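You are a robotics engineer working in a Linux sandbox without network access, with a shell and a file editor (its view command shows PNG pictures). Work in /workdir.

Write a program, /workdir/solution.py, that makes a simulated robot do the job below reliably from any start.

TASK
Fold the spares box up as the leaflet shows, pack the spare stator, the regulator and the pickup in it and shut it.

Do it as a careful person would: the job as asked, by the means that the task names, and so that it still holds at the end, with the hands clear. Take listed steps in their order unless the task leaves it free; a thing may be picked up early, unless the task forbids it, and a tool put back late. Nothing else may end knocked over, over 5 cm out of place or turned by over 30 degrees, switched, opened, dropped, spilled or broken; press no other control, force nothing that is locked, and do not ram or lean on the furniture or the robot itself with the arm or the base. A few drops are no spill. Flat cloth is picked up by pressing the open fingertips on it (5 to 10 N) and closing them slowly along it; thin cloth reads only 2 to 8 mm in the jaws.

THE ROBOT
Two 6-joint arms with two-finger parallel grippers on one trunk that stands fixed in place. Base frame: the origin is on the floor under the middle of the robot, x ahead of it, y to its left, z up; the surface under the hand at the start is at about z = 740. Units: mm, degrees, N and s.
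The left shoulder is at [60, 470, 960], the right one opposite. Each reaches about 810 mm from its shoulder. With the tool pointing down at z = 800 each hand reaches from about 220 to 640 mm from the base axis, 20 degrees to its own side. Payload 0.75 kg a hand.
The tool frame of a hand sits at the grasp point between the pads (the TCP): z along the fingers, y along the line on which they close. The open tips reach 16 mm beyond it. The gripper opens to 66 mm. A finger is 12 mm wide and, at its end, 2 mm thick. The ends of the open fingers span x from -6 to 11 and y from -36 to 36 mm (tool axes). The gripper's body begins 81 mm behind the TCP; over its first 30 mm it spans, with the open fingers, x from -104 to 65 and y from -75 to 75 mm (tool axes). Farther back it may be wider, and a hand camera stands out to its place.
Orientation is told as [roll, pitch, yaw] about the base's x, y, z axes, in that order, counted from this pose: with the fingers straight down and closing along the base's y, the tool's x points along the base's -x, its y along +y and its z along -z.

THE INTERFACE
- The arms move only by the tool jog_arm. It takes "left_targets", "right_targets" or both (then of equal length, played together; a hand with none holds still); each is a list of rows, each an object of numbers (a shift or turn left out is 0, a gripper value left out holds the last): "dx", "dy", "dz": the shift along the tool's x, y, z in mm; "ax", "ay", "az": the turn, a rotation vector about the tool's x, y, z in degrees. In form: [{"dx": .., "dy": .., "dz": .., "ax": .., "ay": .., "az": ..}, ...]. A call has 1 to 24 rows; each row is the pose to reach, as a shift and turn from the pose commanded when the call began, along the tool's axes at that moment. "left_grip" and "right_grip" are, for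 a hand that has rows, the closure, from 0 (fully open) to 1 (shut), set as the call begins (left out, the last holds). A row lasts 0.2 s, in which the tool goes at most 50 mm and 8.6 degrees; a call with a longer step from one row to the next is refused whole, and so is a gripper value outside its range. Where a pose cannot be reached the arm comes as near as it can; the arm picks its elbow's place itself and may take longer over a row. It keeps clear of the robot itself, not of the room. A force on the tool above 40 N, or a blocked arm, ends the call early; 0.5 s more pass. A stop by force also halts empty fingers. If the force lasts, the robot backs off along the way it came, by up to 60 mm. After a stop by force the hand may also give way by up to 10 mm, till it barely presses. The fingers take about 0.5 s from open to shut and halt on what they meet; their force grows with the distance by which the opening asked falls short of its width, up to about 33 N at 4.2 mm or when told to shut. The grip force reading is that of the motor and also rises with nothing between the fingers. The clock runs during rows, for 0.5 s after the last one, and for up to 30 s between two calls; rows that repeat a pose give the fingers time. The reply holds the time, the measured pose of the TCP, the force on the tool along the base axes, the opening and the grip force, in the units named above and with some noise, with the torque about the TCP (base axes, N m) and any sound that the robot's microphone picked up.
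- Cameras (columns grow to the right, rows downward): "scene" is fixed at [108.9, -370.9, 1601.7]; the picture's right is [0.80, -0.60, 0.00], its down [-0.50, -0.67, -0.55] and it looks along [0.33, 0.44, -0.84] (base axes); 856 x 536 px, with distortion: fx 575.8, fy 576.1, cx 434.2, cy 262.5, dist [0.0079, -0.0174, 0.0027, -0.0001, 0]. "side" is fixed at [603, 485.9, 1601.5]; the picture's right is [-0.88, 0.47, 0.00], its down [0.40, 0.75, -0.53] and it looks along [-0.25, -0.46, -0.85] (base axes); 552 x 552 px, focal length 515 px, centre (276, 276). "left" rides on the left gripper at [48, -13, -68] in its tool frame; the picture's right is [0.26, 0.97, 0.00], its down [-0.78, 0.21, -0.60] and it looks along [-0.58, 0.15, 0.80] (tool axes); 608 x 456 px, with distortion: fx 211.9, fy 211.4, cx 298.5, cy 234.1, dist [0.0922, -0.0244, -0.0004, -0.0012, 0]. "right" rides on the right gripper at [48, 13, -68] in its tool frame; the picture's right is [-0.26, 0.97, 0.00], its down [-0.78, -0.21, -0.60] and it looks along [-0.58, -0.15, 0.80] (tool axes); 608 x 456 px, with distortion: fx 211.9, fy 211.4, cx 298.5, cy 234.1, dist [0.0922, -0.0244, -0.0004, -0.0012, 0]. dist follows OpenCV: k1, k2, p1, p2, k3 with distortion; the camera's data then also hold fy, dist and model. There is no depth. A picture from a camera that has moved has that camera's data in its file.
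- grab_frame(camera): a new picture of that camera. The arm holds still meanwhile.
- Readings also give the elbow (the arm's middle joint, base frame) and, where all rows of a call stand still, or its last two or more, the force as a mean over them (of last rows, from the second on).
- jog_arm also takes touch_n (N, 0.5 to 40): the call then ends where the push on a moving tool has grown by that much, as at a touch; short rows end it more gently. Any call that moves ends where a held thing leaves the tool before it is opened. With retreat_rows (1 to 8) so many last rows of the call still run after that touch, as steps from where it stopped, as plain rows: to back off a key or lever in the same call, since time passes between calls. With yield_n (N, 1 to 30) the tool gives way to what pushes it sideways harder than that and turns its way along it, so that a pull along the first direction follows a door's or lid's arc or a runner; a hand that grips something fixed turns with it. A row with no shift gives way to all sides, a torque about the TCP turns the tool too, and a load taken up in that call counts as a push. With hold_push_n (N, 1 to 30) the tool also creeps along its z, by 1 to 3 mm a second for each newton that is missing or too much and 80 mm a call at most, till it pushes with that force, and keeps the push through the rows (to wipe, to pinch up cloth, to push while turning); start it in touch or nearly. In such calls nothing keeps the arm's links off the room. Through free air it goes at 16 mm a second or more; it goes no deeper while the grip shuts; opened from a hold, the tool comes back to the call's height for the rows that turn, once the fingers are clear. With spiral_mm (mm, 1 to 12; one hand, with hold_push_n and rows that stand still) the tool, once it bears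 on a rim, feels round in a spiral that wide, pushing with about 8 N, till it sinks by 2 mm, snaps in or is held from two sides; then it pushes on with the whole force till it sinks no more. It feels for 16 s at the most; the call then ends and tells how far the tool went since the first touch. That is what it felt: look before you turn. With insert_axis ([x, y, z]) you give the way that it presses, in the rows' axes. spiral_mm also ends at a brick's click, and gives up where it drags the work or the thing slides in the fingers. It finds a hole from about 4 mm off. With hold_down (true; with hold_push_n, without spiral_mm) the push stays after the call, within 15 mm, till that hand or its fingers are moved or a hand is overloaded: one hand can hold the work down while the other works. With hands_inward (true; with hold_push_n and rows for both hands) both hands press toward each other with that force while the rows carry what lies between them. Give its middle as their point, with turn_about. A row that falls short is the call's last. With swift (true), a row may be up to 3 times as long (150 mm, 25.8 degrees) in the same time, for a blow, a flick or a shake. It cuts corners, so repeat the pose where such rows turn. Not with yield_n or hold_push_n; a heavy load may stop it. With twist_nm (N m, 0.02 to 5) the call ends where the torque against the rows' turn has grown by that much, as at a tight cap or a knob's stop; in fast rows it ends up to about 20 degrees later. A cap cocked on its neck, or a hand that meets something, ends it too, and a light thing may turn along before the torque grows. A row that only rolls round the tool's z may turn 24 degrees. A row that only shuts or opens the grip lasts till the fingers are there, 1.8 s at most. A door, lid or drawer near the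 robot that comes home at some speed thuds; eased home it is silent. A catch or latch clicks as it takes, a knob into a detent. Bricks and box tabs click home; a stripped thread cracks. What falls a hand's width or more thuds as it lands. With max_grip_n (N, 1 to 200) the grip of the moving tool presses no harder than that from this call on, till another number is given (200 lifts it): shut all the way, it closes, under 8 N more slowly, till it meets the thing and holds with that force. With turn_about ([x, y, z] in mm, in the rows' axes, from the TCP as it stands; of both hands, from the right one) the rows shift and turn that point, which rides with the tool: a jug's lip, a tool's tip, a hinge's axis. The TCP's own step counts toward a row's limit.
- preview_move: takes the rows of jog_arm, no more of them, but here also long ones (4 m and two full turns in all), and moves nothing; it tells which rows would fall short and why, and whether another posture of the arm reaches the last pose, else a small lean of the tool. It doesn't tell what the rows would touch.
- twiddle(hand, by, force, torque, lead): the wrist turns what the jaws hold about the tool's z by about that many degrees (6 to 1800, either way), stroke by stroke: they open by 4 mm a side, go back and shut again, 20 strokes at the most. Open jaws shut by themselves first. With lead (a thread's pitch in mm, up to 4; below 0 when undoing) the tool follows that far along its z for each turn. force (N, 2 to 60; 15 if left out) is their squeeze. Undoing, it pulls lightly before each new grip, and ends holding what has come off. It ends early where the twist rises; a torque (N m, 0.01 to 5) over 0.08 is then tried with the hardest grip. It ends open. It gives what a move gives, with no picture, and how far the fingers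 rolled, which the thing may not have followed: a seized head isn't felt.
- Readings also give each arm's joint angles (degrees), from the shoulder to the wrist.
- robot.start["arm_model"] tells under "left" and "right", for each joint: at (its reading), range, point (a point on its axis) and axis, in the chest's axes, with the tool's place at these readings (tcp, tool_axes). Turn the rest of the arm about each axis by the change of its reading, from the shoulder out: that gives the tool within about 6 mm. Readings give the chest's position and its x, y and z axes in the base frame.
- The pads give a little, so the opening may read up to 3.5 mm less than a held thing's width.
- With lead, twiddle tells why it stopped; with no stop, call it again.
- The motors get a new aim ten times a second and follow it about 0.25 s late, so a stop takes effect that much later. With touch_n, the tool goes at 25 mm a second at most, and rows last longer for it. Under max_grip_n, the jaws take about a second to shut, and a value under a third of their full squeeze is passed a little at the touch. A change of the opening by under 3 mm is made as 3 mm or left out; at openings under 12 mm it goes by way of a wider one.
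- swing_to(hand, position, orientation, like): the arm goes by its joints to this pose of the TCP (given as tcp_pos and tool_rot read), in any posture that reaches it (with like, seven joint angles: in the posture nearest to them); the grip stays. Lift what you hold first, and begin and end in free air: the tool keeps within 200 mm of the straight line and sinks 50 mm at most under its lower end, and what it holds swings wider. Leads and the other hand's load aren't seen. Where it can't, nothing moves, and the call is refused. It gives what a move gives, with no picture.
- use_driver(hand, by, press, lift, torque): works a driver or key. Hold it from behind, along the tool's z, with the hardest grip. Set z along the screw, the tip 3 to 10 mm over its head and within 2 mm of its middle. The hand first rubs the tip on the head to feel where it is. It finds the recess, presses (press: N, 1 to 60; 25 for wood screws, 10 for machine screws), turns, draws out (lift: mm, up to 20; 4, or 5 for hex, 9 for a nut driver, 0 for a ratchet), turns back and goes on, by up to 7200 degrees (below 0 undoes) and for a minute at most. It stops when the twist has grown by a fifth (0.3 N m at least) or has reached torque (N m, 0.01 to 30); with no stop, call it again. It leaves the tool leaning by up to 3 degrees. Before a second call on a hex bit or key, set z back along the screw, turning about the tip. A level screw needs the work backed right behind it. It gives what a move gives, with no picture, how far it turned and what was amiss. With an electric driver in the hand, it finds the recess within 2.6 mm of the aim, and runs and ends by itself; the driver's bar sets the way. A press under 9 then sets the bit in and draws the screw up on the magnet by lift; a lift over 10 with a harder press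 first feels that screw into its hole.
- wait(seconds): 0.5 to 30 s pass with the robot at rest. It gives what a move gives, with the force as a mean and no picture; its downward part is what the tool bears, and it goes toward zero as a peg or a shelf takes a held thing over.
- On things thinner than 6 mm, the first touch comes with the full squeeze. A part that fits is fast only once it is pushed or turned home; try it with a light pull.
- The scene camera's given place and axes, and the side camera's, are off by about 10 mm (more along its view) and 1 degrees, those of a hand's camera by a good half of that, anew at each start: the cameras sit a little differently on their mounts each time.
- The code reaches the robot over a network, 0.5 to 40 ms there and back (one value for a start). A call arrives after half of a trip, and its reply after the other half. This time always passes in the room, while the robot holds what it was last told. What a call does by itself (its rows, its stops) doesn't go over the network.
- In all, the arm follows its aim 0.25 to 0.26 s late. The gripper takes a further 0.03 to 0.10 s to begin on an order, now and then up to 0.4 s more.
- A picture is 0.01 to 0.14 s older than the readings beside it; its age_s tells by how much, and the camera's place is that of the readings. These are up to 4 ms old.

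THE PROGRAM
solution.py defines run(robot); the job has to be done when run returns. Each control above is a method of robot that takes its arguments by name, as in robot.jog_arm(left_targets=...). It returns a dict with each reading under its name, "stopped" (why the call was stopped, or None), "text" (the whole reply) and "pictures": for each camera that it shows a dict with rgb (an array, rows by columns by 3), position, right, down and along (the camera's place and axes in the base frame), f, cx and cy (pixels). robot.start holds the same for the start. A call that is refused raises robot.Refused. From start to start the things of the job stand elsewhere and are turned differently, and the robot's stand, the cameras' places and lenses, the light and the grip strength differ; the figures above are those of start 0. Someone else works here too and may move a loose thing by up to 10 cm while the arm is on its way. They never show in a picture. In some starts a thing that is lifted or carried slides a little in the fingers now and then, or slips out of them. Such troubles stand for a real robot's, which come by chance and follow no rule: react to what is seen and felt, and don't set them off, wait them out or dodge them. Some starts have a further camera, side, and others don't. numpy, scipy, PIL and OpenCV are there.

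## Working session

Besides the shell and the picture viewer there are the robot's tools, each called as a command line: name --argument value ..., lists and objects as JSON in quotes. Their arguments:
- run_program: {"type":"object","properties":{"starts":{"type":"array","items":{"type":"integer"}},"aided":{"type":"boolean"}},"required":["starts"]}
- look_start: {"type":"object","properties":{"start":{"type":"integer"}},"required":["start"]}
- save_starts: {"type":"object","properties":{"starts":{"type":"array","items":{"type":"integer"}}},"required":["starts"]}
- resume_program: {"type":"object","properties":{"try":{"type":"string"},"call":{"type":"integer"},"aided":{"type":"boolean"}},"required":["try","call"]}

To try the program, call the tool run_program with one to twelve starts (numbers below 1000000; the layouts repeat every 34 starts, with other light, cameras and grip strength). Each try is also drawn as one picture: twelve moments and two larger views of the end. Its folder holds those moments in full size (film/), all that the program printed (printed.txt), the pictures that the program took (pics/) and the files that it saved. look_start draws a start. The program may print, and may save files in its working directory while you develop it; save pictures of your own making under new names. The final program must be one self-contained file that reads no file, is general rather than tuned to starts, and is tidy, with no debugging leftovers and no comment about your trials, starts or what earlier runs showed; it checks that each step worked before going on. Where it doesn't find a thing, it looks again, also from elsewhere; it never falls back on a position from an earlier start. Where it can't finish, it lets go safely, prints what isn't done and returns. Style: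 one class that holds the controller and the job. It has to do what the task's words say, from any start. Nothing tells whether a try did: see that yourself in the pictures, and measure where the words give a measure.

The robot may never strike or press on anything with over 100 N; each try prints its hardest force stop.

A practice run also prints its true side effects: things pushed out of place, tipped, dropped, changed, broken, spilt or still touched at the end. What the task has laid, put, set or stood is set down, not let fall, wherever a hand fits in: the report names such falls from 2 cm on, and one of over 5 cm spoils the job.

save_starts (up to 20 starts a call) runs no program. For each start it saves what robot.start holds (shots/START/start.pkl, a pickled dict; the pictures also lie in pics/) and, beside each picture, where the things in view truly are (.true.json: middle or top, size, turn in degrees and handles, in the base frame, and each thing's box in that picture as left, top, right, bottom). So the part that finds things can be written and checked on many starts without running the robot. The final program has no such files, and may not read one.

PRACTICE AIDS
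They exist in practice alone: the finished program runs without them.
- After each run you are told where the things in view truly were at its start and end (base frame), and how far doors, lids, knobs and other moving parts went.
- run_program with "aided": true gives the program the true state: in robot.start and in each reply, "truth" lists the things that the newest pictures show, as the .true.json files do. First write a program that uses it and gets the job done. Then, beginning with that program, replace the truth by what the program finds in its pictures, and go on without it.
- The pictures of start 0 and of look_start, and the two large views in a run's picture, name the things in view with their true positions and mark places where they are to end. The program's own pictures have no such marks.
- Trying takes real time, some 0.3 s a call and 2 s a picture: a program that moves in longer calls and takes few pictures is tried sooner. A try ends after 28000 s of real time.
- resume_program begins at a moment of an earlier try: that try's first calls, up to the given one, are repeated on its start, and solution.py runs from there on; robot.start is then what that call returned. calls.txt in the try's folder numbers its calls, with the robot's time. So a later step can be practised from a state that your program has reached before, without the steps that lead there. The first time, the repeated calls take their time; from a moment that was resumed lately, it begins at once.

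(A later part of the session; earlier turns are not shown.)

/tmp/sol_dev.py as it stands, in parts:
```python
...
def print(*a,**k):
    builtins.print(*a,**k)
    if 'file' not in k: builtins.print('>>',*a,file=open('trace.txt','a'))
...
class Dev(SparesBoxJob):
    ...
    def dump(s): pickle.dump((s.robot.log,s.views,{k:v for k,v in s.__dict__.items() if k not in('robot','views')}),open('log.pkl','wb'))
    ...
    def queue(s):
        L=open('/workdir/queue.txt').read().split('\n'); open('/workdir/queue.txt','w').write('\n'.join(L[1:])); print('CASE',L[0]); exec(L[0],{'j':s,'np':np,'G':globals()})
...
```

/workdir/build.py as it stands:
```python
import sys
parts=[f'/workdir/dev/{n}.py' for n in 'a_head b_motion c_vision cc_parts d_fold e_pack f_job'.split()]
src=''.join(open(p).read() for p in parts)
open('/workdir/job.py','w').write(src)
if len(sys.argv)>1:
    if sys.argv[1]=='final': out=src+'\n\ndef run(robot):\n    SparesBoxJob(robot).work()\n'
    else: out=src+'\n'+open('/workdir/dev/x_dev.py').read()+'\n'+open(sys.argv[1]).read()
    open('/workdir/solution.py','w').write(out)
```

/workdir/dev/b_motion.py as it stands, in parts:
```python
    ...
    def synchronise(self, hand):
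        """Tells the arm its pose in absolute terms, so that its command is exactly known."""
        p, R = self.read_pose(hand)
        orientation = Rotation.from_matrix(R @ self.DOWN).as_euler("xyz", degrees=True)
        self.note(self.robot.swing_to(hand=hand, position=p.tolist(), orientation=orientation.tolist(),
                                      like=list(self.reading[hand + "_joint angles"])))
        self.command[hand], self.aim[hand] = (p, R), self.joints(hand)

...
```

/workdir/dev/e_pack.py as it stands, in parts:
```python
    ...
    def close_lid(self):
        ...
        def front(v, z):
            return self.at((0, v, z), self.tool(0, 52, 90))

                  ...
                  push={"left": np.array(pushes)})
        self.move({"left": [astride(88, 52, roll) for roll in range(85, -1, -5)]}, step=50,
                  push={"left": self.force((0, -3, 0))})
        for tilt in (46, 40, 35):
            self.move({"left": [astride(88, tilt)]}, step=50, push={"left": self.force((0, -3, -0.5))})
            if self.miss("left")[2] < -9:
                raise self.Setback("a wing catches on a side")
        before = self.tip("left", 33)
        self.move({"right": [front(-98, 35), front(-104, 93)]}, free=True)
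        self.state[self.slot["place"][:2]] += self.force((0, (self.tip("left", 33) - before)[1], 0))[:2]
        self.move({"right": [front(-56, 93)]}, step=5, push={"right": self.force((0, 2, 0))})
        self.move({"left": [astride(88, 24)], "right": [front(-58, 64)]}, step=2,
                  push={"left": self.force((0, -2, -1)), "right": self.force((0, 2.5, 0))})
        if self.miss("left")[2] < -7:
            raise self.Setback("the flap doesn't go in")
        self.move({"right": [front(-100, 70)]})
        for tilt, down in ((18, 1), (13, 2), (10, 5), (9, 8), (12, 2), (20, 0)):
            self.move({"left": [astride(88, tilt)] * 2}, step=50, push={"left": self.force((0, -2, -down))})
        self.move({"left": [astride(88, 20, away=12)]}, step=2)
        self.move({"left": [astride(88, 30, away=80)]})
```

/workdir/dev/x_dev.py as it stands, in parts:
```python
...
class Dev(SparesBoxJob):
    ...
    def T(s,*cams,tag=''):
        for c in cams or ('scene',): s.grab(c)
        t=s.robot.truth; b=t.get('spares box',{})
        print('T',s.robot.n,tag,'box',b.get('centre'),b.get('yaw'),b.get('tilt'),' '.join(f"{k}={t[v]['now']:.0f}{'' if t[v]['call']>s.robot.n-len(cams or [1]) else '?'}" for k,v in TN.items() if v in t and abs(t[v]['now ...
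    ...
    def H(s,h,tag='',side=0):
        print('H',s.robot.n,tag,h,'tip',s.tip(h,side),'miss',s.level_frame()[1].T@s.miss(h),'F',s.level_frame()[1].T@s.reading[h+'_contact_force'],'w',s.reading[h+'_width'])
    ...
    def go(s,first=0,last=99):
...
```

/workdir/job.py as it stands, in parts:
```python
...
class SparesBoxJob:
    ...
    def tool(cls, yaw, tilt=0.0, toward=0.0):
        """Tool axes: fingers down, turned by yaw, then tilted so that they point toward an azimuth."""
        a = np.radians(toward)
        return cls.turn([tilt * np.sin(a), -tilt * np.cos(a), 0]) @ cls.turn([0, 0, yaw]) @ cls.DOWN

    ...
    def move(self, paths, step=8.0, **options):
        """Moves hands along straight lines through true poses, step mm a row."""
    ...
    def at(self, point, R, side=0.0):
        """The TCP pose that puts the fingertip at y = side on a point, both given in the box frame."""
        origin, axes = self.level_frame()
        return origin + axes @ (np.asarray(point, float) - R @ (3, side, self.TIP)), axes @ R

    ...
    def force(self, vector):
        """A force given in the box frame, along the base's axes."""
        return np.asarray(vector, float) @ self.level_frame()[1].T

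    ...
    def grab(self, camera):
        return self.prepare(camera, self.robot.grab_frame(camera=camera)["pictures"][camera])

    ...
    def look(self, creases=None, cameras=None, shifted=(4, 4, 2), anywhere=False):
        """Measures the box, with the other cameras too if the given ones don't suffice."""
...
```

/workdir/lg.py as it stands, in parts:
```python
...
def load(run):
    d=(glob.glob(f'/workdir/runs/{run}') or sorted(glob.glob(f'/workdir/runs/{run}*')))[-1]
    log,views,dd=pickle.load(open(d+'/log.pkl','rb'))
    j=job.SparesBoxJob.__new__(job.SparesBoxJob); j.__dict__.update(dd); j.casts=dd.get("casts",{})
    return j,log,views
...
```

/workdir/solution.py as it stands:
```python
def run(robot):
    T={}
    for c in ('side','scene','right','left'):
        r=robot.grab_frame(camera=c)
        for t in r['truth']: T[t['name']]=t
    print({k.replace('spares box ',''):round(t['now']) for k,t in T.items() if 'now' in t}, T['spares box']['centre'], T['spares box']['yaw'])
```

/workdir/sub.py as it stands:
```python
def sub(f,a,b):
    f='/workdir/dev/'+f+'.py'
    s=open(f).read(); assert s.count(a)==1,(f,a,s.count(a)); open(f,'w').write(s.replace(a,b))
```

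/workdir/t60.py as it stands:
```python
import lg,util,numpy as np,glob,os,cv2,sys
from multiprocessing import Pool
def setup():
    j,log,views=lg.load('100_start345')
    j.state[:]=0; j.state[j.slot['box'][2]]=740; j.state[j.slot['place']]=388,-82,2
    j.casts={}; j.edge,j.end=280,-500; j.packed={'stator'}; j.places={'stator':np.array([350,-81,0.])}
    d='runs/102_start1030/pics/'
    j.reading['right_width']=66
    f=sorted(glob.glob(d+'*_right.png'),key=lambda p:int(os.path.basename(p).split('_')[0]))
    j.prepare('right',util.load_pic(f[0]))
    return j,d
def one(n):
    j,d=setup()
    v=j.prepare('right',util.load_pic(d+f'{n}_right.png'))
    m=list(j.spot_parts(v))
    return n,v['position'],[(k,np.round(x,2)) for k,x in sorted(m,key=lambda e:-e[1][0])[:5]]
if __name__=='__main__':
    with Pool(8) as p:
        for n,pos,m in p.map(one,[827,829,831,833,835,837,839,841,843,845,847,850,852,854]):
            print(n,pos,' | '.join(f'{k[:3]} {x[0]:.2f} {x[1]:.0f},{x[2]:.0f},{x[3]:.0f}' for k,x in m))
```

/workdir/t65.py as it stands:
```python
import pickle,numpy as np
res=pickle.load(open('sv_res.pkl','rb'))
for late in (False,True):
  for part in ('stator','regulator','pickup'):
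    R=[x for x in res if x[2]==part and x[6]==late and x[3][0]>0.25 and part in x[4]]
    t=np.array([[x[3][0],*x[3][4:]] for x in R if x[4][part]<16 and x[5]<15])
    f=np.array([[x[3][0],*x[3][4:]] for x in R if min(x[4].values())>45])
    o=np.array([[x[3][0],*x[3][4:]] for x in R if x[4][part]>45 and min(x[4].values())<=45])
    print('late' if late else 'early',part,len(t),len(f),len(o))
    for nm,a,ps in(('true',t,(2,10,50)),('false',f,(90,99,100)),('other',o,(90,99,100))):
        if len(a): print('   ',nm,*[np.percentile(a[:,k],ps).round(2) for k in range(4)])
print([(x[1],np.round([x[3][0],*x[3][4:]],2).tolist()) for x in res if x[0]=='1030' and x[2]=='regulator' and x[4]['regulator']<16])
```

resume_program --try "102_start1025" --call 714 --aided true

```text
start 1025: the program ran to its end; ended at 963 s after 4 calls; force stops 0; side effects: kit box lid is still touched; picture: runs/105_start1025/film.png
truly, at the start (base frame, mm): spares box middle [319.0, 71.0, 741.0], turned 8.0 degrees; spare stator middle [540.0, -284.0, 753.0], turned 108.0 degrees; spares box inside top [318.0, 73.0, 743.0], turned 8.0 degrees; regulator middle [420.0, -217.0, 751.0], turned -24.0 degrees; pickup middle [379.0, -342.0, 750.0], turned 74.0 degrees; spares box front wall middle [332.0, -30.0, 741.0], turned to -0.0 degrees (shut 90.0, open 0.0); spares box left side middle [198.0, 55.0, 741.0], turned to -0.0 degrees (shut 90.0, open 0.0); spares box wall top middle [336.0, -59.0, 741.0], turned to -0.0 degrees (shut 90.0, open 0.0); spares box left front ear middle [211.0, -47.0, 741.0], turned to -0.0 degrees (shut 90.0, open 0.0); spares box inner wall middle [340.0, -87.0, 741.0], turned to -0.0 degrees (shut 90.0, open 0.0); spares box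 back wall middle [305.0, 172.0, 741.0], turned to -0.0 degrees (shut 90.0, open 0.0); spares box left back ear middle [184.0, 156.0, 741.0], turned to 0.0 degrees (shut 90.0, open 0.0); spares box right side middle [440.0, 87.0, 741.0], turned to 0.0 degrees (shut 90.0, open 0.0); spares box right front ear middle [453.0, -14.0, 741.0], turned to -0.0 degrees (shut 90.0, open 0.0); spares box right back ear middle [426.0, 188.0, 741.0], turned to 0.0 degrees (shut 90.0, open 0.0); spares box lid middle [292.0, 268.0, 741.0], turned to 0.0 degrees (shut 90.0, open 0.0)
truly, at the end (base frame, mm): spares box middle [397.0, -81.0, 741.0], turned 3.0 degrees; spares box lid flap middle [401.0, -164.0, 790.0], turned to 39.9 degrees (shut 90.0, open 0.0); spares box back wall middle [394.0, -4.0, 767.0], turned to 90.5 degrees (shut 90.0, open 0.0); spares box lid middle [397.0, -76.0, 798.0], turned to 85.3 degrees (shut 90.0, open 0.0); spares box wall top middle [401.0, -154.0, 793.0], turned to 80.8 degrees (shut 90.0, open 0.0); spares box front wall middle [401.0, -157.0, 767.0], turned to 89.5 degrees (shut 90.0, open 0.0); spares box left lid wing middle [305.0, -85.0, 778.0], turned to 88.3 degrees (shut 90.0, open 0.0); spares box right lid wing middle [490.0, -77.0, 778.0], turned to 88.9 degrees (shut 90.0, open 0.0); spares box left side middle [301.0, -85.0, 767.0], turned to 89.8 degrees (shut 90.0, open 0.0); spares box right side middle [494.0, -77.0, 767.0], turned to 89.8 degrees (shut 90.0, open 0.0); leaflet middle [723.0, 220.0, 873.0], turned -89.0 degrees
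truly, parts that move: spares box front wall turns from 90 (shut) to 0 (open) degrees: -0 at the start, -2.1 to 90.6 on the way, 89.5 at the end; spares box left side turns from 90 (shut) to 0 (open) degrees: -0 at the start, -0 to 161.4 on the way, 89.8 at the end; spares box wall top turns from 90 (shut) to 0 (open) degrees: -0 at the start, -0.4 to 98.5 on the way, 80.8 at the end; spares box left front ear turns from 90 (shut) to 0 (open) degrees: -0 at the start, -78.8 to 163.7 on the way, 89.6 at the end; spares box inner wall turns from 90 (shut) to 0 (open) degrees: -0 at the start, -0 to 108.9 on the way, 98.3 at the end; spares box back wall turns from 90 (shut) to 0 (open) degrees: -0 at the start, -3 to 90.5 on the way, 90.5 at the end; spares box left back ear turns from 90 (shut) to 0 (open) degrees: 0 at the start, -78.9 to 164 on the way, 90.2 at the end; spares box right side turns from 90 (shut) to 0 (open) degrees: 0 at the start, 0 to 161.1 on the way, 89.8 at the end
{'lid flap': 40, 'back wall': 90, 'lid': 85, 'wall top': 81, 'front wall': 90, 'inner wall': 98, 'left back ear': 90, 'right back ear': 90, 'left front ear': 90, 'right front ear': 90, 'left lid wing': 88, 'right lid wing': 89, 'left side': 90, 'right side': 90} [397.0, -81.0, 741.0] 3.0
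```

```bash
cd /workdir && cat t66.out; sed -i "s/sv_res.pkl/'+__import__('sys').argv[1]+'/" t65.py; for f in sv_res.pkl sv_res2.pkl; do python3 t65.py $f | grep -A3 -E "^late|^\[" | cut -c1-230 | grep -v "^--" | sed -E 's/^( +[a-z]+ \[[^]]*\]).*/\1/'; done; sed -n '184,212p' dev/b_motion.py; sed -n 23,34p dev/b_motion.py
cat > dev/g3.py <<'E'
FILM=('close_lid',); CAMS=('side','scene'); PATIENCE=0
def run(robot):
    j=Dev(robot,'/workdir/runs/103_start1025/ck_19.pkl')
    for h in j.HANDS: j.synchronise(h)
    j.look(shifted=(8,8,3)); j.T('side','scene')
    j.queue()
    j.go(19,19)
E
python3 build.py dev/g3.py; echo pass > queue.txt
```

```text
1737
late stator 36 64 46
    true [0.47 0.55 0.82]
    false [0.36 0.45 0.46]
    other [0.35 0.39 0.41]
late regulator 59 219 89
    true [0.45 0.5  0.75]
    false [0.45 0.52 0.54]
    other [0.55 0.61 0.61]
late pickup 57 236 98
    true [0.75 0.78 0.88]
    false [0.46 0.52 0.6 ]
    other [0.45 0.54 0.56]
[(827, [0.47, 0.53, 0.55, 0.63]), (829, [0.47, 0.63, 0.7, 0.75]), (831, [0.52, 0.64, 0.72, 0.8]), (833, [0.55, 0.67, 0.7, 0.76]), (835, [0.52, 0.66, 0.7, 0.76]), (837, [0.49, 0.61, 0.74, 0.8]), (839, [0.52, 0.63, 0.65, 0.73]), (85
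late stator 36 52 40
    true [0.47 0.55 0.82]
    false [0.35 0.37 0.38]
    other [0.34 0.35 0.36]
late regulator 61 147 89
    true [0.45 0.49 0.76]
    false [0.46 0.52 0.54]
    other [0.55 0.61 0.61]
late pickup 57 140 101
    true [0.75 0.79 0.88]
    false [0.46 0.54 0.6 ]
    other [0.44 0.54 0.56]
[(827, [0.47, 0.0, 0.0, 0.0]), (829, [0.47, 0.0, 0.0, 0.0]), (831, [0.52, 0.0, 0.0, 0.0]), (833, [0.55, 0.0, 0.0, 0.0]), (835, [0.52, 0.0, 0.0, 0.0]), (837, [0.49, 0.0, 0.0, 0.0]), (839, [0.52, 0.0, 0.0, 0.0]), (850, [0.5, 0.0, 0.
    def synchronise(self, hand):
        """Tells the arm its pose in absolute terms, so that its command is exactly known."""
        p, R = self.read_pose(hand)
        orientation = Rotation.from_matrix(R @ self.DOWN).as_euler("xyz", degrees=True)
        self.note(self.robot.swing_to(hand=hand, position=p.tolist(), orientation=orientation.tolist(),
                                      like=list(self.reading[hand + "_joint angles"])))
        self.command[hand], self.aim[hand] = (p, R), self.joints(hand)

    def grip(self, hand, width, **options):
        closure = {hand + "_grip": float(np.clip(1 - width / 66.0, 0, 1))}
        self.send({hand: [self.command[hand]]}, **closure, **options)

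    def level_frame(self):
        return self.box_frame()[0], self.turn([0, 0, self.state[self.slot["box"][5]]])

    def at(self, point, R, side=0.0):
        """The TCP pose that puts the fingertip at y = side on a point, both given in the box frame."""
        origin, axes = self.level_frame()
        return origin + axes @ (np.asarray(point, float) - R @ (3, side, self.TIP)), axes @ R

    def tip(self, hand, side=0.0):
        """Where the fingertip at y = side is in the box frame."""
        (p, R), (origin, axes) = self.pose(hand), self.level_frame()
        return axes.T @ (p + R @ (3, side, self.TIP) - origin)

    def force(self, vector):
        """A force given in the box frame, along the base's axes."""
        return np.asarray(vector, float) @ self.level_frame()[1].T

    def note(self, reply):
        self.reading.update(reply)
        self.clicks += str(reply.get("heard")).count("click")
        return reply

    def offsets(self, hand):
        return self.state[self.slot[hand][:6]]

    def aimed(self, hand):
        """The true pose at which the hand was last aimed."""
        return self.forward(hand, self.aim[hand] + self.offsets(hand))[:2]
```

resume_program --try "102_start1025" --call 686 --aided true

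```text
start 1025: the program ran to its end; ended at 1005 s after 90 calls; force stops 0; side effects: none; picture: runs/106_start1025/film.png
truly, at the start (base frame, mm): spares box middle [319.0, 71.0, 741.0], turned 8.0 degrees; spare stator middle [540.0, -284.0, 753.0], turned 108.0 degrees; spares box inside top [318.0, 73.0, 743.0], turned 8.0 degrees; regulator middle [420.0, -217.0, 751.0], turned -24.0 degrees; pickup middle [379.0, -342.0, 750.0], turned 74.0 degrees; spares box front wall middle [332.0, -30.0, 741.0], turned to -0.0 degrees (shut 90.0, open 0.0); spares box left side middle [198.0, 55.0, 741.0], turned to -0.0 degrees (shut 90.0, open 0.0); spares box wall top middle [336.0, -59.0, 741.0], turned to -0.0 degrees (shut 90.0, open 0.0); spares box left front ear middle [211.0, -47.0, 741.0], turned to -0.0 degrees (shut 90.0, open 0.0); spares box inner wall middle [340.0, -87.0, 741.0], turned to -0.0 degrees (shut 90.0, open 0.0); spares box back wall middle [305.0, 172.0, 741.0], turned to -0.0 degrees (shut 90.0, open 0.0); spares box left back ear middle [184.0, 156.0, 741.0], turned to 0.0 degrees (shut 90.0, open 0.0); spares box right side middle [440.0, 87.0, 741.0], turned to 0.0 degrees (shut 90.0, open 0.0); spares box right front ear middle [453.0, -14.0, 741.0], turned to -0.0 degrees (shut 90.0, open 0.0); spares box right back ear middle [426.0, 188.0, 741.0], turned to 0.0 degrees (shut 90.0, open 0.0); spares box lid middle [292.0, 268.0, 741.0], turned to 0.0 degrees (shut 90.0, open 0.0)
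truly, at the end (base frame, mm): spares box middle [394.0, -82.0, 741.0], turned 2.0 degrees; spares box inside top [394.0, -80.0, 743.0], turned 2.0 degrees; spares box wall top middle [396.0, -155.0, 793.0], turned to 80.8 degrees (shut 90.0, open 0.0); spares box front wall middle [396.0, -158.0, 767.0], turned to 89.5 degrees (shut 90.0, open 0.0); spares box inner wall middle [396.0, -151.0, 769.0], turned to 98.3 degrees (shut 90.0, open 0.0); spares box lid flap middle [396.0, -147.0, 772.0], turned to 87.4 degrees (shut 90.0, open 0.0); spares box lid middle [394.0, -74.0, 793.0], turned to 92.2 degrees (shut 90.0, open 0.0); spares box left lid wing middle [301.0, -80.0, 773.0], turned to 88.2 degrees (shut 90.0, open 0.0); spares box left side middle [297.0, -84.0, 767.0], turned to 89.8 degrees (shut 90.0, open 0.0); spares box right lid wing middle [486.0, -75.0, 773.0], turned to 88.7 degrees (shut 90.0, open 0.0); spares box right side middle [490.0, -79.0, 767.0], turned to 89.8 degrees (shut 90.0, open 0.0); spares box back wall middle [392.0, -4.0, 767.0], turned to 87.5 degrees (shut 90.0, open 0.0); leaflet middle [723.0, 220.0, 873.0], turned -89.0 degrees; nozzle middle [410.0, -645.0, 764.0], turned 90.0 degrees; nozzle cap middle [326.0, -654.0, 757.0], turned 93.0 degrees; nozzle cap middle [260.0, -654.0, 757.0], turned 90.0 degrees
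truly, parts that move: spares box front wall turns from 90 (shut) to 0 (open) degrees: -0 at the start, -2.1 to 90.6 on the way, 89.5 at the end; spares box left side turns from 90 (shut) to 0 (open) degrees: -0 at the start, -0 to 161.4 on the way, 89.8 at the end; spares box wall top turns from 90 (shut) to 0 (open) degrees: -0 at the start, -0.4 to 98.5 on the way, 80.8 at the end; spares box left front ear turns from 90 (shut) to 0 (open) degrees: -0 at the start, -78.8 to 163.7 on the way, 89.6 at the end; spares box inner wall turns from 90 (shut) to 0 (open) degrees: -0 at the start, -0 to 108.9 on the way, 98.3 at the end; spares box back wall turns from 90 (shut) to 0 (open) degrees: -0 at the start, -3 to 90.5 on the way, 87.5 at the end; spares box left back ear turns from 90 (shut) to 0 (open) degrees: 0 at the start, -78.9 to 164 on the way, 89.4 at the end; spares box right side turns from 90 (shut) to 0 (open) degrees: 0 at the start, 0 to 161.1 on the way, 89.8 at the end
T 699  box [394.0, -76.0, 741.0] 2.0 0 side-=90 side+=90 front ear-=90? front ear+=90 back ear-=89 back ear+=89 front=90 top=81 inner=98 back=39 lid=42 wing-=90? wing+=90 flap=66?
CASE pass
DONE 781
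```

```bash
cd /workdir && grep -A1 -E "close_lid:15(2[1-9]|3[015])|L " runs/106_start1025/trace.txt | cut -c1-150 | grep -v "^--"; python3 - <<'E'
import json,glob,numpy as np
from PIL import Image, ImageDraw
def mont(items,out,W=428,H=321,cols=4):
    rows=(len(items)+cols-1)//cols
    M=Image.new('RGB',(W*cols,H*rows))
    for i,p in enumerate(items):
        im=Image.open(p).convert('RGB'); im.thumbnail((W,H))
        ImageDraw.Draw(im).text((4,4),p[5:],fill=(255,0,0))
        M.paste(im,((i%cols)*W,(i//cols)*H))
    M.save(out)
import os
f=sorted(glob.glob('runs/106_start1025/pics/*_left.png')); g=sorted(glob.glob('runs/106_start1025/pics/*_right.png')); print(f,g)
items=['runs/102_start1025/pics/729_left.png','runs/102_start1025/pics/730_right.png',f[-2],g[-2],'runs/102_start1023/pics/782_left.png','runs/102_start1023/pics/783_right.png',sorted(glob.glob('runs/103_start1023/pics/*_left.png'))[-2],sorted(glob.glob('runs/103_start1023/pics/*_right.png'))[-2]]
for p in items: print(p,json.load(open(p[:-4]+'.json'))['position'])
mont(items,'m.png')
E
```

```text
697 L run:1937<<module>:74  4 428 0.58 [394.8 -75.6   1.3] [394.0, -76.0] 2.0 
>> T 699  box [394.0, -76.0, 741.0] 2.0 0 side-=90 side+=90 front ear-=90? front ear+=90 back ear-=89 back ear+=89 front=90 top=81 inner=98 back=39 li
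711 L close_lid:1512<shut:1700  2 62 0.37 [393.8 -79.4   1.3] [394.0, -76.0] 2.0 
712    close_lid:1513<shut:1700 r tip [ -0.2 -86.5  32.2] miss [ 0.2  0.5 -0.2] F [-3. -2.  1.] w 0.0
725    close_lid:1521<shut:1700 l tip [ 2.4 59.7 71.5] miss [-2.5  1.2 -5.2] F [ 3.  1. -2.] w 65.9
727      T [394.0, -75.0, 741.0] 1.0 0 
728    close_lid:1524<shut:1700 l tip [-1.3 56.8 65.9] miss [ 1.2  1.5 -1.9] F [-1.  6.  2.] w 65.9
730      T [394.0, -75.0, 741.0] 1.0 0 lid=52
731    close_lid:1524<shut:1700 l tip [-1.2 54.6 64.1] miss [ 1.1  1.4 -2.5] F [-4.  8.  4.] w 65.9
733      T [394.0, -75.0, 741.0] 1.0 0 lid=58
734    close_lid:1524<shut:1700 l tip [-1.1 52.9 61.4] miss [ 1.   1.3 -2.1] F [-4.  7.  2.] w 65.9
736      T [394.0, -75.0, 741.0] 1.0 0 lid=64
737    close_lid:1528<shut:1700 r tip [   0.2 -102.7   92. ] miss [-0.2 -1.3  1.1] F [ 2.  1. -3.] w 0.0
739      T [394.0, -77.0, 741.0] 2.0 0 
740    close_lid:1530<shut:1700 r tip [  2.5 -57.8  95.3] miss [-2.6  1.8 -2.2] F [-3. -5.  2.] w 0.0
742      T [394.0, -77.0, 741.0] 2.0 0 flap=102
743    close_lid:1531<shut:1700 l tip [-0.8 51.8 53.9] miss [ 0.7 -0.8 -0.1] F [-3.  7.  3.] w 65.9
743    close_lid:1531<shut:1700 r tip [  3.3 -60.3  64.8] miss [-3.3  2.3 -0.7] F [-2. -5.  1.] w 0.0
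745      T [394.0, -77.0, 741.0] 2.0 0 back=86 lid=82 flap=106
746    close_lid:1535<shut:1700 r tip [  1.  -99.2  70.9] miss [-1.  -0.8 -0.9] F [ 3.  1. -3.] w 0.0
748      T [394.0, -78.0, 741.0] 2.0 0 flap=93
781 L shut:1707<attempt:1742  4 248 0.53 [396.5 -86.4   0.9] [394.0, -82.0] 2.0 back=86/88 lid=90/92
>> DONE 781
['runs/106_start1025/pics/742_left.png', 'runs/106_start1025/pics/758_left.png', 'runs/106_start1025/pics/826_left.png'] ['runs/106_start1025/pics/739_right.png', 'runs/106_start1025/pics/743_right.png', 'runs/106_start1025/pics/759_right.png', 'runs/106_start1025/pics/827_right.png']
runs/102_start1025/pics/729_left.png [375.3, 211.4, 785.9]
runs/102_start1025/pics/730_right.png [351.8, -247.9, 832.1]
runs/106_start1025/pics/758_left.png [375.1, 213.0, 786.6]
runs/106_start1025/pics/759_right.png [350.8, -246.5, 832.0]
runs/102_start1023/pics/782_left.png [368.3, 208.4, 777.3]
runs/102_start1023/pics/783_right.png [347.6, -250.8, 834.9]
runs/103_start1023/pics/818_left.png [365.2, 208.3, 779.1]
runs/103_start1023/pics/819_right.png [351.4, -250.2, 834.3]
```

View /workdir/m.png

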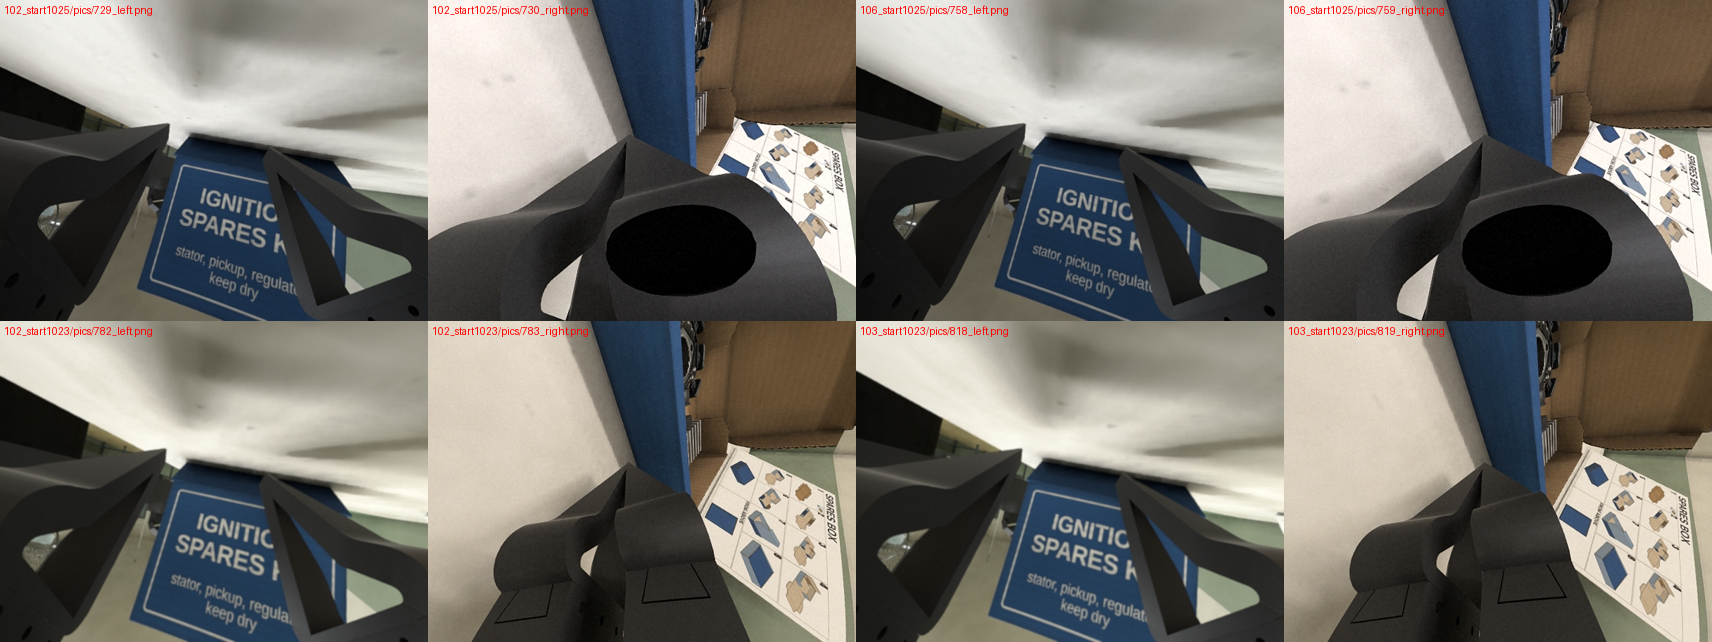

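```bash
cd /workdir && cat > dev/g3.py <<'E'
FILM=('run','<module>'); CAMS=('side',); PATIENCE=0
def run(robot):
    j=Dev(robot,'/workdir/runs/103_start1025/ck_19.pkl')
    j.shown={}
    j.T('side','scene','right'); t=j.robot.truth
    j.state[j.slot['place']]=*t['spares box']['centre'][:2],t['spares box']['yaw']
    print({k:(t[k]['centre'],t[k]['now']) for k in('lid','lid flap','back wall')})
    j.H('right'); j.H('left',side=33)
    j.synchronise('right')
    j.queue()
    j.dump()
E
python3 build.py dev/g3.py; cat > queue.txt <<'E'
for v in (-90,-80,-70,-56): j.move({'right':[j.at((0,v,93),j.tool(0,52,90))]},step=5,push={'right':j.force((0,2,0))}); j.H('right'); j.T('side','scene')
E
```

```text
(no output)
```

resume_program --try "102_start1025" --call 709 --aided true

```text
start 1025: the program ran to its end; ended at 959 s after 20 calls; force stops 0; side effects: kit box back is still touched; kit box lid is still touched; kit box flap is still touched; picture: runs/107_start1025/film.png
truly, at the start (base frame, mm): spares box middle [319.0, 71.0, 741.0], turned 8.0 degrees; spare stator middle [540.0, -284.0, 753.0], turned 108.0 degrees; spares box inside top [318.0, 73.0, 743.0], turned 8.0 degrees; regulator middle [420.0, -217.0, 751.0], turned -24.0 degrees; pickup middle [379.0, -342.0, 750.0], turned 74.0 degrees; spares box front wall middle [332.0, -30.0, 741.0], turned to -0.0 degrees (shut 90.0, open 0.0); spares box left side middle [198.0, 55.0, 741.0], turned to -0.0 degrees (shut 90.0, open 0.0); spares box wall top middle [336.0, -59.0, 741.0], turned to -0.0 degrees (shut 90.0, open 0.0); spares box left front ear middle [211.0, -47.0, 741.0], turned to -0.0 degrees (shut 90.0, open 0.0); spares box inner wall middle [340.0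, -87.0, 741.0], turned to -0.0 degrees (shut 90.0, open 0.0); spares box back wall middle [305.0, 172.0, 741.0], turned to -0.0 degrees (shut 90.0, open 0.0); spares box left back ear middle [184.0, 156.0, 741.0], turned to 0.0 degrees (shut 90.0, open 0.0); spares box right side middle [440.0, 87.0, 741.0], turned to 0.0 degrees (shut 90.0, open 0.0); spares box right front ear middle [453.0, -14.0, 741.0], turned to -0.0 degrees (shut 90.0, open 0.0); spares box right back ear middle [426.0, 188.0, 741.0], turned to 0.0 degrees (shut 90.0, open 0.0); spares box lid middle [292.0, 268.0, 741.0], turned to 0.0 degrees (shut 90.0, open 0.0)
truly, at the end (base frame, mm): spares box middle [392.0, -79.0, 741.0], turned 2.0 degrees; spare stator middle [352.0, -81.0, 756.0], turned 110.0 degrees; pickup middle [436.0, -117.0, 753.0], turned 2.0 degrees; spares box lid flap middle [395.0, -137.0, 827.0], turned to 103.1 degrees (shut 90.0, open 0.0); spares box back wall middle [389.0, -2.0, 767.0], turned to 88.7 degrees (shut 90.0, open 0.0); spares box lid middle [392.0, -67.0, 820.0], turned to 68.6 degrees (shut 90.0, open 0.0); spares box wall top middle [396.0, -152.0, 793.0], turned to 80.8 degrees (shut 90.0, open 0.0); spares box inner wall middle [395.0, -149.0, 768.0], turned to 98.3 degrees (shut 90.0, open 0.0); spares box front wall middle [396.0, -156.0, 767.0], turned to 89.5 degrees (shut 90.0, open 0.0); spares box left lid wing middle [300.0, -82.0, 803.0], turned to 89.4 degrees (shut 90.0, open 0.0); spares box right lid wing middle [484.0, -74.0, 803.0], turned to 89.9 degrees (shut 90.0, open 0.0); spares box left side middle [296.0, -83.0, 767.0], turned to 89.8 degrees (shut 90.0, open 0.0); leaflet middle [723.0, 220.0, 873.0], turned -89.0 degrees
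truly, parts that move: spares box front wall turns from 90 (shut) to 0 (open) degrees: -0 at the start, -0 to 90.2 on the way, 89.5 at the end; spares box left side turns from 90 (shut) to 0 (open) degrees: -0 at the start, -0 to 89.8 on the way, 89.8 at the end; spares box wall top turns from 90 (shut) to 0 (open) degrees: -0 at the start, -0 to 80.8 on the way, 80.8 at the end; spares box left front ear turns from 90 (shut) to 0 (open) degrees: -0 at the start, -0 to -0 on the way, -0 at the end; spares box inner wall turns from 90 (shut) to 0 (open) degrees: -0 at the start, -0 to 98.4 on the way, 98.3 at the end; spares box back wall turns from 90 (shut) to 0 (open) degrees: -0 at the start, -0 to 90.5 on the way, 88.7 at the end; spares box left back ear turns from 90 (shut) to 0 (open) degrees: 0 at the start, 0 to 90 on the way, 89.7 at the end; spares box right side turns from 90 (shut) to 0 (open) degrees: 0 at the start, 0 to 89.8 on the way, 89.8 at the end
T 694  box [392.0, -79.0, 741.0] 2.0 0 side-=90 side+=90 front ear-=90? front ear+=90 back ear-=90 back ear+=89? front=90 top=81 inner=98 back=90 lid=67 wing-=89 wing+=90 flap=65
{'lid': ([392.0, -68.0, 820.0], 66.9), 'lid flap': ([395.0, -149.0, 834.0], 64.8), 'back wall': ([389.0, -2.0, 767.0], 90.1)}
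H 694  right tip [  -0.5 -105.    91.9] miss [ 43.9  47.  -17.9] F [ 4.   1.2 -3. ] w 0.0
H 694  left tip [-2.2 76.  39.5] miss [-29.6 331.3 115.5] F [-0.4  4.   2.4] w 65.9
CASE for v in (-90,-80,-70,-56): j.move({'right':[j.at((0,v,93),j.tool(0,52,90))]},step=5,push={'right':j.force((0,2,0))}); j.H('right'); j.T('side','scene')
H 697  right tip [ -1.8 -84.4  95.9] miss [ 1.8 -5.6 -2.8] F [-2.3 -1.   0.6] w 0.0
T 699  box [392.0, -79.0, 741.0] 2.0 0 
H 701  right tip [ -2.5 -74.6  95.5] miss [ 2.5 -5.4 -2.5] F [-3.2 -1.3  0.8] w 0.0
T 703  box [392.0, -79.0, 741.0] 2.0 0 
H 705  right tip [ -0.3 -68.7  93.6] miss [ 0.2 -1.3 -0.6] F [-2.3 -4.2  1.7] w 0.0
T 707  box [392.0, -79.0, 741.0] 2.0 0 
H 709  right tip [  6.5 -61.2  94.4] miss [-6.6  5.3 -1.4] F [-2.9 -7.6  1.8] w 0.0
T 711  box [392.0, -79.0, 741.0] 2.0 0
```

```bash
cd /workdir && echo "pass" > queue.txt; echo pass >> queue.txt; echo pass >> queue.txt
```

```text
(no output)
```

resume_program --try "102_start1025" --call 710 --aided true

```text
start 1025: the program ran to its end; ended at 956 s after 4 calls; force stops 0; side effects: kit box back is still touched; kit box lid is still touched; kit box flap is still touched; picture: runs/108_start1025/film.png
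truly, at the start (base frame, mm): spares box middle [319.0, 71.0, 741.0], turned 8.0 degrees; spare stator middle [540.0, -284.0, 753.0], turned 108.0 degrees; spares box inside top [318.0, 73.0, 743.0], turned 8.0 degrees; regulator middle [420.0, -217.0, 751.0], turned -24.0 degrees; pickup middle [379.0, -342.0, 750.0], turned 74.0 degrees; spares box front wall middle [332.0, -30.0, 741.0], turned to -0.0 degrees (shut 90.0, open 0.0); spares box left side middle [198.0, 55.0, 741.0], turned to -0.0 degrees (shut 90.0, open 0.0); spares box wall top middle [336.0, -59.0, 741.0], turned to -0.0 degrees (shut 90.0, open 0.0); spares box left front ear middle [211.0, -47.0, 741.0], turned to -0.0 degrees (shut 90.0, open 0.0); spares box inner wall middle [340.0, -87.0, 741.0], turned to -0.0 degrees (shut 90.0, open 0.0); spares box back wall middle [305.0, 172.0, 741.0], turned to -0.0 degrees (shut 90.0, open 0.0); spares box left back ear middle [184.0, 156.0, 741.0], turned to 0.0 degrees (shut 90.0, open 0.0); spares box right side middle [440.0, 87.0, 741.0], turned to 0.0 degrees (shut 90.0, open 0.0); spares box right front ear middle [453.0, -14.0, 741.0], turned to -0.0 degrees (shut 90.0, open 0.0); spares box right back ear middle [426.0, 188.0, 741.0], turned to 0.0 degrees (shut 90.0, open 0.0); spares box lid middle [292.0, 268.0, 741.0], turned to 0.0 degrees (shut 90.0, open 0.0)
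truly, at the end (base frame, mm): spares box middle [392.0, -79.0, 741.0], turned 2.0 degrees; spare stator middle [352.0, -81.0, 756.0], turned 110.0 degrees; pickup middle [436.0, -117.0, 753.0], turned 2.0 degrees; spares box lid flap middle [395.0, -141.0, 828.0], turned to 91.2 degrees (shut 90.0, open 0.0); spares box back wall middle [389.0, -2.0, 767.0], turned to 89.2 degrees (shut 90.0, open 0.0); spares box lid middle [392.0, -68.0, 820.0], turned to 68.2 degrees (shut 90.0, open 0.0); spares box wall top middle [396.0, -152.0, 793.0], turned to 80.8 degrees (shut 90.0, open 0.0); spares box inner wall middle [395.0, -148.0, 768.0], turned to 98.3 degrees (shut 90.0, open 0.0); spares box front wall middle [396.0, -156.0, 767.0], turned to 89.5 degrees (shut 90.0, open 0.0); spares box left lid wing middle [300.0, -82.0, 803.0], turned to 89.4 degrees (shut 90.0, open 0.0); spares box left side middle [296.0, -83.0, 767.0], turned to 89.8 degrees (shut 90.0, open 0.0); leaflet middle [723.0, 220.0, 873.0], turned -89.0 degrees
truly, parts that move: spares box front wall turns from 90 (shut) to 0 (open) degrees: -0 at the start, -0 to 89.5 on the way, 89.5 at the end; spares box left side turns from 90 (shut) to 0 (open) degrees: -0 at the start, -0 to 89.8 on the way, 89.8 at the end; spares box wall top turns from 90 (shut) to 0 (open) degrees: -0 at the start, -0 to 80.8 on the way, 80.8 at the end; spares box left front ear turns from 90 (shut) to 0 (open) degrees: -0 at the start, -0 to -0 on the way, -0 at the end; spares box inner wall turns from 90 (shut) to 0 (open) degrees: -0 at the start, -0 to 98.3 on the way, 98.3 at the end; spares box back wall turns from 90 (shut) to 0 (open) degrees: -0 at the start, -0 to 90.1 on the way, 89.2 at the end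; spares box left back ear turns from 90 (shut) to 0 (open) degrees: 0 at the start, 0 to 89.7 on the way, 89.6 at the end; spares box right side turns from 90 (shut) to 0 (open) degrees: 0 at the start, 0 to 89.8 on the way, 89.8 at the end
T 694  box [392.0, -79.0, 741.0] 2.0 0 side-=90 side+=90 front ear-=90? front ear+=90? back ear-=90 back ear+=90 front=90 top=81 inner=98 back=89 lid=68 wing-=89 wing+=90 flap=94
{'lid': ([392.0, -68.0, 820.0], 67.8), 'lid flap': ([395.0, -140.0, 828.0], 94.3), 'back wall': ([389.0, -2.0, 767.0], 89.4)}
H 694  right tip [  4.1 -63.3  94.9] miss [ 39.3   5.3 -20.9] F [-0.9 -6.3  2.2] w 0.0
H 694  left tip [-2.1 76.1 39.4] miss [-29.7 331.2 115.6] F [-1.   7.2  4.3] w 65.9
CASE pass
```

```bash
cd /workdir && cat > dev/g3.py <<'E'
FILM=(); CAMS=('side',); PATIENCE=0
def trial(j,name,a,b,dz,push=2):
    f=lambda v,z: j.at((0,v,z+dz),j.tool(0,52,90))
    j.move({'right':[f(*a)]},free=True)
    j.move({'right':[f(*b)]},step=5,push={'right':j.force((0,push,0))})
    tip=j.tip('right'); j.grab('right'); t=j.robot.truth
    k,l,p=(t[n]['now'] for n in('back wall','lid','lid flap')); r=np.radians
    v=76.8+51*np.cos(r(k))+143.4*np.cos(r(k+l))+42.2*np.cos(r(k+l+p)); z=51*np.sin(r(k))+143.4*np.sin(r(k+l))+42.2*np.sin(r(k+l+p))
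    j.move({'right':[f(-106,b[1]+6)]}); j.grab('right')
    print(name,dz,'tip',tip[1:],f'lid {l:.0f} flap {p:.0f} edge {v:.0f},{z:.0f} box',t['spares box']['centre'][1],'after',t['lid']['now'],t['lid flap']['now'])
def run(robot):
    j=Dev(robot,'/workdir/runs/103_start1025/ck_19.pkl')
    for c in('side','scene','right'): j.grab(c)
    t=j.robot.truth
    j.state[j.slot['place']]=*t['spares box']['centre'][:2],t['spares box']['yaw']
    j.synchronise('right')
    j.queue()
    j.dump()
E
python3 build.py dev/g3.py; cat > queue.txt <<'E'
[(G['trial'](j,'old',(-104,93),(-56,93),dz),G['trial'](j,'new',(-104,108),(-54,85),dz)) for dz in (0,-7,4,-11,8,-15,-19)]
E
```

```text
(no output)
```

resume_program --try "102_start1025" --call 709 --aided true

```text
start 1025: the program ran to its end; ended at 1034 s after 74 calls; force stops 0; side effects: kit box back is still touched; kit box lid is still touched; picture: runs/109_start1025/film.png
truly, at the start (base frame, mm): spares box middle [319.0, 71.0, 741.0], turned 8.0 degrees; spare stator middle [540.0, -284.0, 753.0], turned 108.0 degrees; spares box inside top [318.0, 73.0, 743.0], turned 8.0 degrees; regulator middle [420.0, -217.0, 751.0], turned -24.0 degrees; pickup middle [379.0, -342.0, 750.0], turned 74.0 degrees; spares box front wall middle [332.0, -30.0, 741.0], turned to -0.0 degrees (shut 90.0, open 0.0); spares box left side middle [198.0, 55.0, 741.0], turned to -0.0 degrees (shut 90.0, open 0.0); spares box wall top middle [336.0, -59.0, 741.0], turned to -0.0 degrees (shut 90.0, open 0.0); spares box left front ear middle [211.0, -47.0, 741.0], turned to -0.0 degrees (shut 90.0, open 0.0); spares box inner wall middle [340.0, -87.0, 741.0], turned to -0.0 degrees (shut 90.0, open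 0.0); spares box back wall middle [305.0, 172.0, 741.0], turned to -0.0 degrees (shut 90.0, open 0.0); spares box left back ear middle [184.0, 156.0, 741.0], turned to 0.0 degrees (shut 90.0, open 0.0); spares box right side middle [440.0, 87.0, 741.0], turned to 0.0 degrees (shut 90.0, open 0.0); spares box right front ear middle [453.0, -14.0, 741.0], turned to -0.0 degrees (shut 90.0, open 0.0); spares box right back ear middle [426.0, 188.0, 741.0], turned to 0.0 degrees (shut 90.0, open 0.0); spares box lid middle [292.0, 268.0, 741.0], turned to 0.0 degrees (shut 90.0, open 0.0)
truly, at the end (base frame, mm): spares box middle [401.0, -81.0, 741.0], turned 7.0 degrees; spare stator middle [361.0, -86.0, 756.0], turned 115.0 degrees; pickup middle [448.0, -116.0, 753.0], turned 7.0 degrees; spares box back wall middle [392.0, -3.0, 767.0], turned to 85.7 degrees (shut 90.0, open 0.0); spares box lid flap middle [410.0, -148.0, 827.0], turned to 68.8 degrees (shut 90.0, open 0.0); spares box wall top middle [410.0, -154.0, 793.0], turned to 80.8 degrees (shut 90.0, open 0.0); spares box lid middle [400.0, -68.0, 817.0], turned to 73.8 degrees (shut 90.0, open 0.0); spares box front wall middle [411.0, -157.0, 767.0], turned to 89.5 degrees (shut 90.0, open 0.0); spares box inner wall middle [410.0, -150.0, 768.0], turned to 98.3 degrees (shut 90.0, open 0.0); spares box left lid wing middle [309.0, -89.0, 800.0], turned to 88.4 degrees (shut 90.0, open 0.0); spares box left side middle [305.0, -93.0, 767.0], turned to 89.8 degrees (shut 90.0, open 0.0); leaflet middle [723.0, 220.0, 873.0], turned -89.0 degrees
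truly, parts that move: spares box front wall turns from 90 (shut) to 0 (open) degrees: -0 at the start, -0 to 89.5 on the way, 89.5 at the end; spares box left side turns from 90 (shut) to 0 (open) degrees: -0 at the start, -0 to 89.8 on the way, 89.8 at the end; spares box wall top turns from 90 (shut) to 0 (open) degrees: -0 at the start, -0 to 80.8 on the way, 80.8 at the end; spares box left front ear turns from 90 (shut) to 0 (open) degrees: -0 at the start, -0 to -0 on the way, -0 at the end; spares box inner wall turns from 90 (shut) to 0 (open) degrees: -0 at the start, -0 to 98.3 on the way, 98.3 at the end; spares box back wall turns from 90 (shut) to 0 (open) degrees: -0 at the start, -0 to 90.2 on the way, 85.7 at the end; spares box left back ear turns from 90 (shut) to 0 (open) degrees: 0 at the start, 0 to 89.7 on the way, 89.7 at the end; spares box right side turns from 90 (shut) to 0 (open) degrees: 0 at the start, 0 to 89.8 on the way, 89.8 at the end
CASE [(G['trial'](j,'old',(-104,93),(-56,93),dz),G['trial'](j,'new',(-104,108),(-54,85),dz)) for dz in (0,-7,4,-11,8,-15,-19)]
old 0 tip [-61.   92.1] lid 68 flap 106 edge -59,65 box -79.0 after 67.9 67.3
new 0 tip [-58.4  85.5] lid 71 flap 116 edge -50,64 box -81.0 after 71.0 67.3
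old -7 tip [-59.8  86.4] lid 71 flap 113 edge -52,64 box -81.0 after 71.1 67.3
new -7 tip [-56.   78.3] lid 72 flap 122 edge -46,63 box -81.0 after 71.4 67.5
old 4 tip [-60.6  98.8] lid 73 flap 90 edge -68,65 box -81.0 after 72.7 67.5
new 4 tip [-60.4  90.3] lid 73 flap 105 edge -57,62 box -80.0 after 72.6 67.5
old -11 tip [-58.8  82. ] lid 73 flap 115 edge -50,62 box -81.0 after 72.6 67.5
new -11 tip [-55.5  74.4] lid 73 flap 122 edge -45,62 box -81.0 after 72.7 67.7
old 8 tip [-57.7 102.6] lid 74 flap 68 edge -82,71 box -81.0 after 73.1 67.7
new 8 tip [-62.   93.3] lid 76 flap 72 edge -80,61 box -80.0 after 73.1 67.7
old -15 tip [-57.8  77.2] lid 74 flap 120 edge -46,60 box -81.0 after 73.4 67.7
new -15 tip [-55.4  70.6] lid 74 flap 124 edge -44,60 box -81.0 after 73.5 68.2
old -19 tip [-57.6  72.6] lid 74 flap 120 edge -46,60 box -81.0 after 73.7 68.2
new -19 tip [-54.1  65.7] lid 74 flap 124 edge -43,60 box -81.0 after 73.8 68.8
```

```bash
cd /workdir && cat sub.py; PYTHONPATH=. python3 - <<'E'
from sub import sub
sub('dev/e_pack.py','front(-104, 93)]}','front(-104, 108)]}')
sub('dev/e_pack.py','''        self.move({"right": [front(-56, 93)]}, step=5, push={"right": self.force((0, 2, 0))})
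''','''        # On a falling path the finger meets the flap far enough from its crease, whether the lid is high or low.
        self.move({"right": [front(-54, 85)]}, step=5, push={"right": self.force((0, 2, 0))})
''')
E
sed -n '/before = self.tip/,/flap doesn/p' dev/e_pack.py
sed -i "s/j.state\[j.slot\['place'\]\]=388,-82,2/j.state[j.slot['place']]=388,-82,2; j.state[j.slot['front']]=90/" t60.py
cat > t67.py <<'E'
import t66,t63,pickle,numpy as np
from multiprocessing import Pool
if __name__=='__main__':
    with Pool(2) as p: res=sum(p.map(t63.one,[('1030',[827,829,831,833,835,837,839]),('1030',[841,843,845,847,850,852,1086])],1),[])
    print([(x[1],round(x[3][0],2)) for x in res if x[2]=='regulator' and x[4]['regulator']<16])
    print(sorted([(round(x[3][0],2),x[2],x[1],int(x[3][1]),int(x[3][2])) for x in res if min(x[4].values())>45])[-5:])
    a=pickle.load(open('sv_res.pkl','rb')); b=pickle.load(open('sv_res2.pkl','rb'))
    for R in a,b:
        D={}
        for x in R:
            if x[6] and x[2] in x[4] and x[4][x[2]]<16 and x[5]<15 and x[0]!='1030': D[x[0][-3:],x[2][:3]]=max(D.get((x[0][-3:],x[2][:3]),0),round(x[3][0],2))
        print({k:v for k,v in D.items() if v<0.72})
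E
OMP_NUM_THREADS=1 python3 t67.py
```

```text
def sub(f,a,b):
    f='/workdir/dev/'+f+'.py'
    s=open(f).read(); assert s.count(a)==1,(f,a,s.count(a)); open(f,'w').write(s.replace(a,b))
        before = self.tip("left", 33)
        self.move({"right": [front(-98, 35), front(-104, 93)]}, free=True)
        self.state[self.slot["place"][:2]] += self.force((0, (self.tip("left", 33) - before)[1], 0))[:2]
        self.move({"right": [front(-56, 93)]}, step=5, push={"right": self.force((0, 2, 0))})
        self.move({"left": [astride(88, 24)], "right": [front(-58, 64)]}, step=2,
                  push={"left": self.force((0, -2, -1)), "right": self.force((0, 2.5, 0))})
        if self.miss("left")[2] < -7:
            raise self.Setback("the flap doesn't go in")
[(827, 0.59), (829, 0.71), (831, 0.76), (833, 0.65), (835, 0.64), (837, 0.71), (839, 0.66), (850, 0.52), (852, 0.64), (1086, 0.58)]
[(0.43, 'regulator', 845, 314, -379), (0.45, 'regulator', 837, 522, 3), (0.46, 'regulator', 843, 413, -380), (0.5, 'pickup', 829, 678, -360), (0.5, 'regulator', 835, 520, -2)]
{('t54', 'sta'): 0.68, ('254', 'sta'): 0.18}
{('t54', 'sta'): 0.68, ('254', 'sta'): 0.18}Traceback (most recent call last):
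  File "<stdin>", line 2, in <module>
  File "/workdir/sub.py", line 3, in sub
    s=open(f).read(); assert s.count(a)==1,(f,a,s.count(a)); open(f,'w').write(s.replace(a,b))
      ~~~~^^^
FileNotFoundError: [Errno 2] No such file or directory: '/workdir/dev/dev/e_pack.py.py'
```

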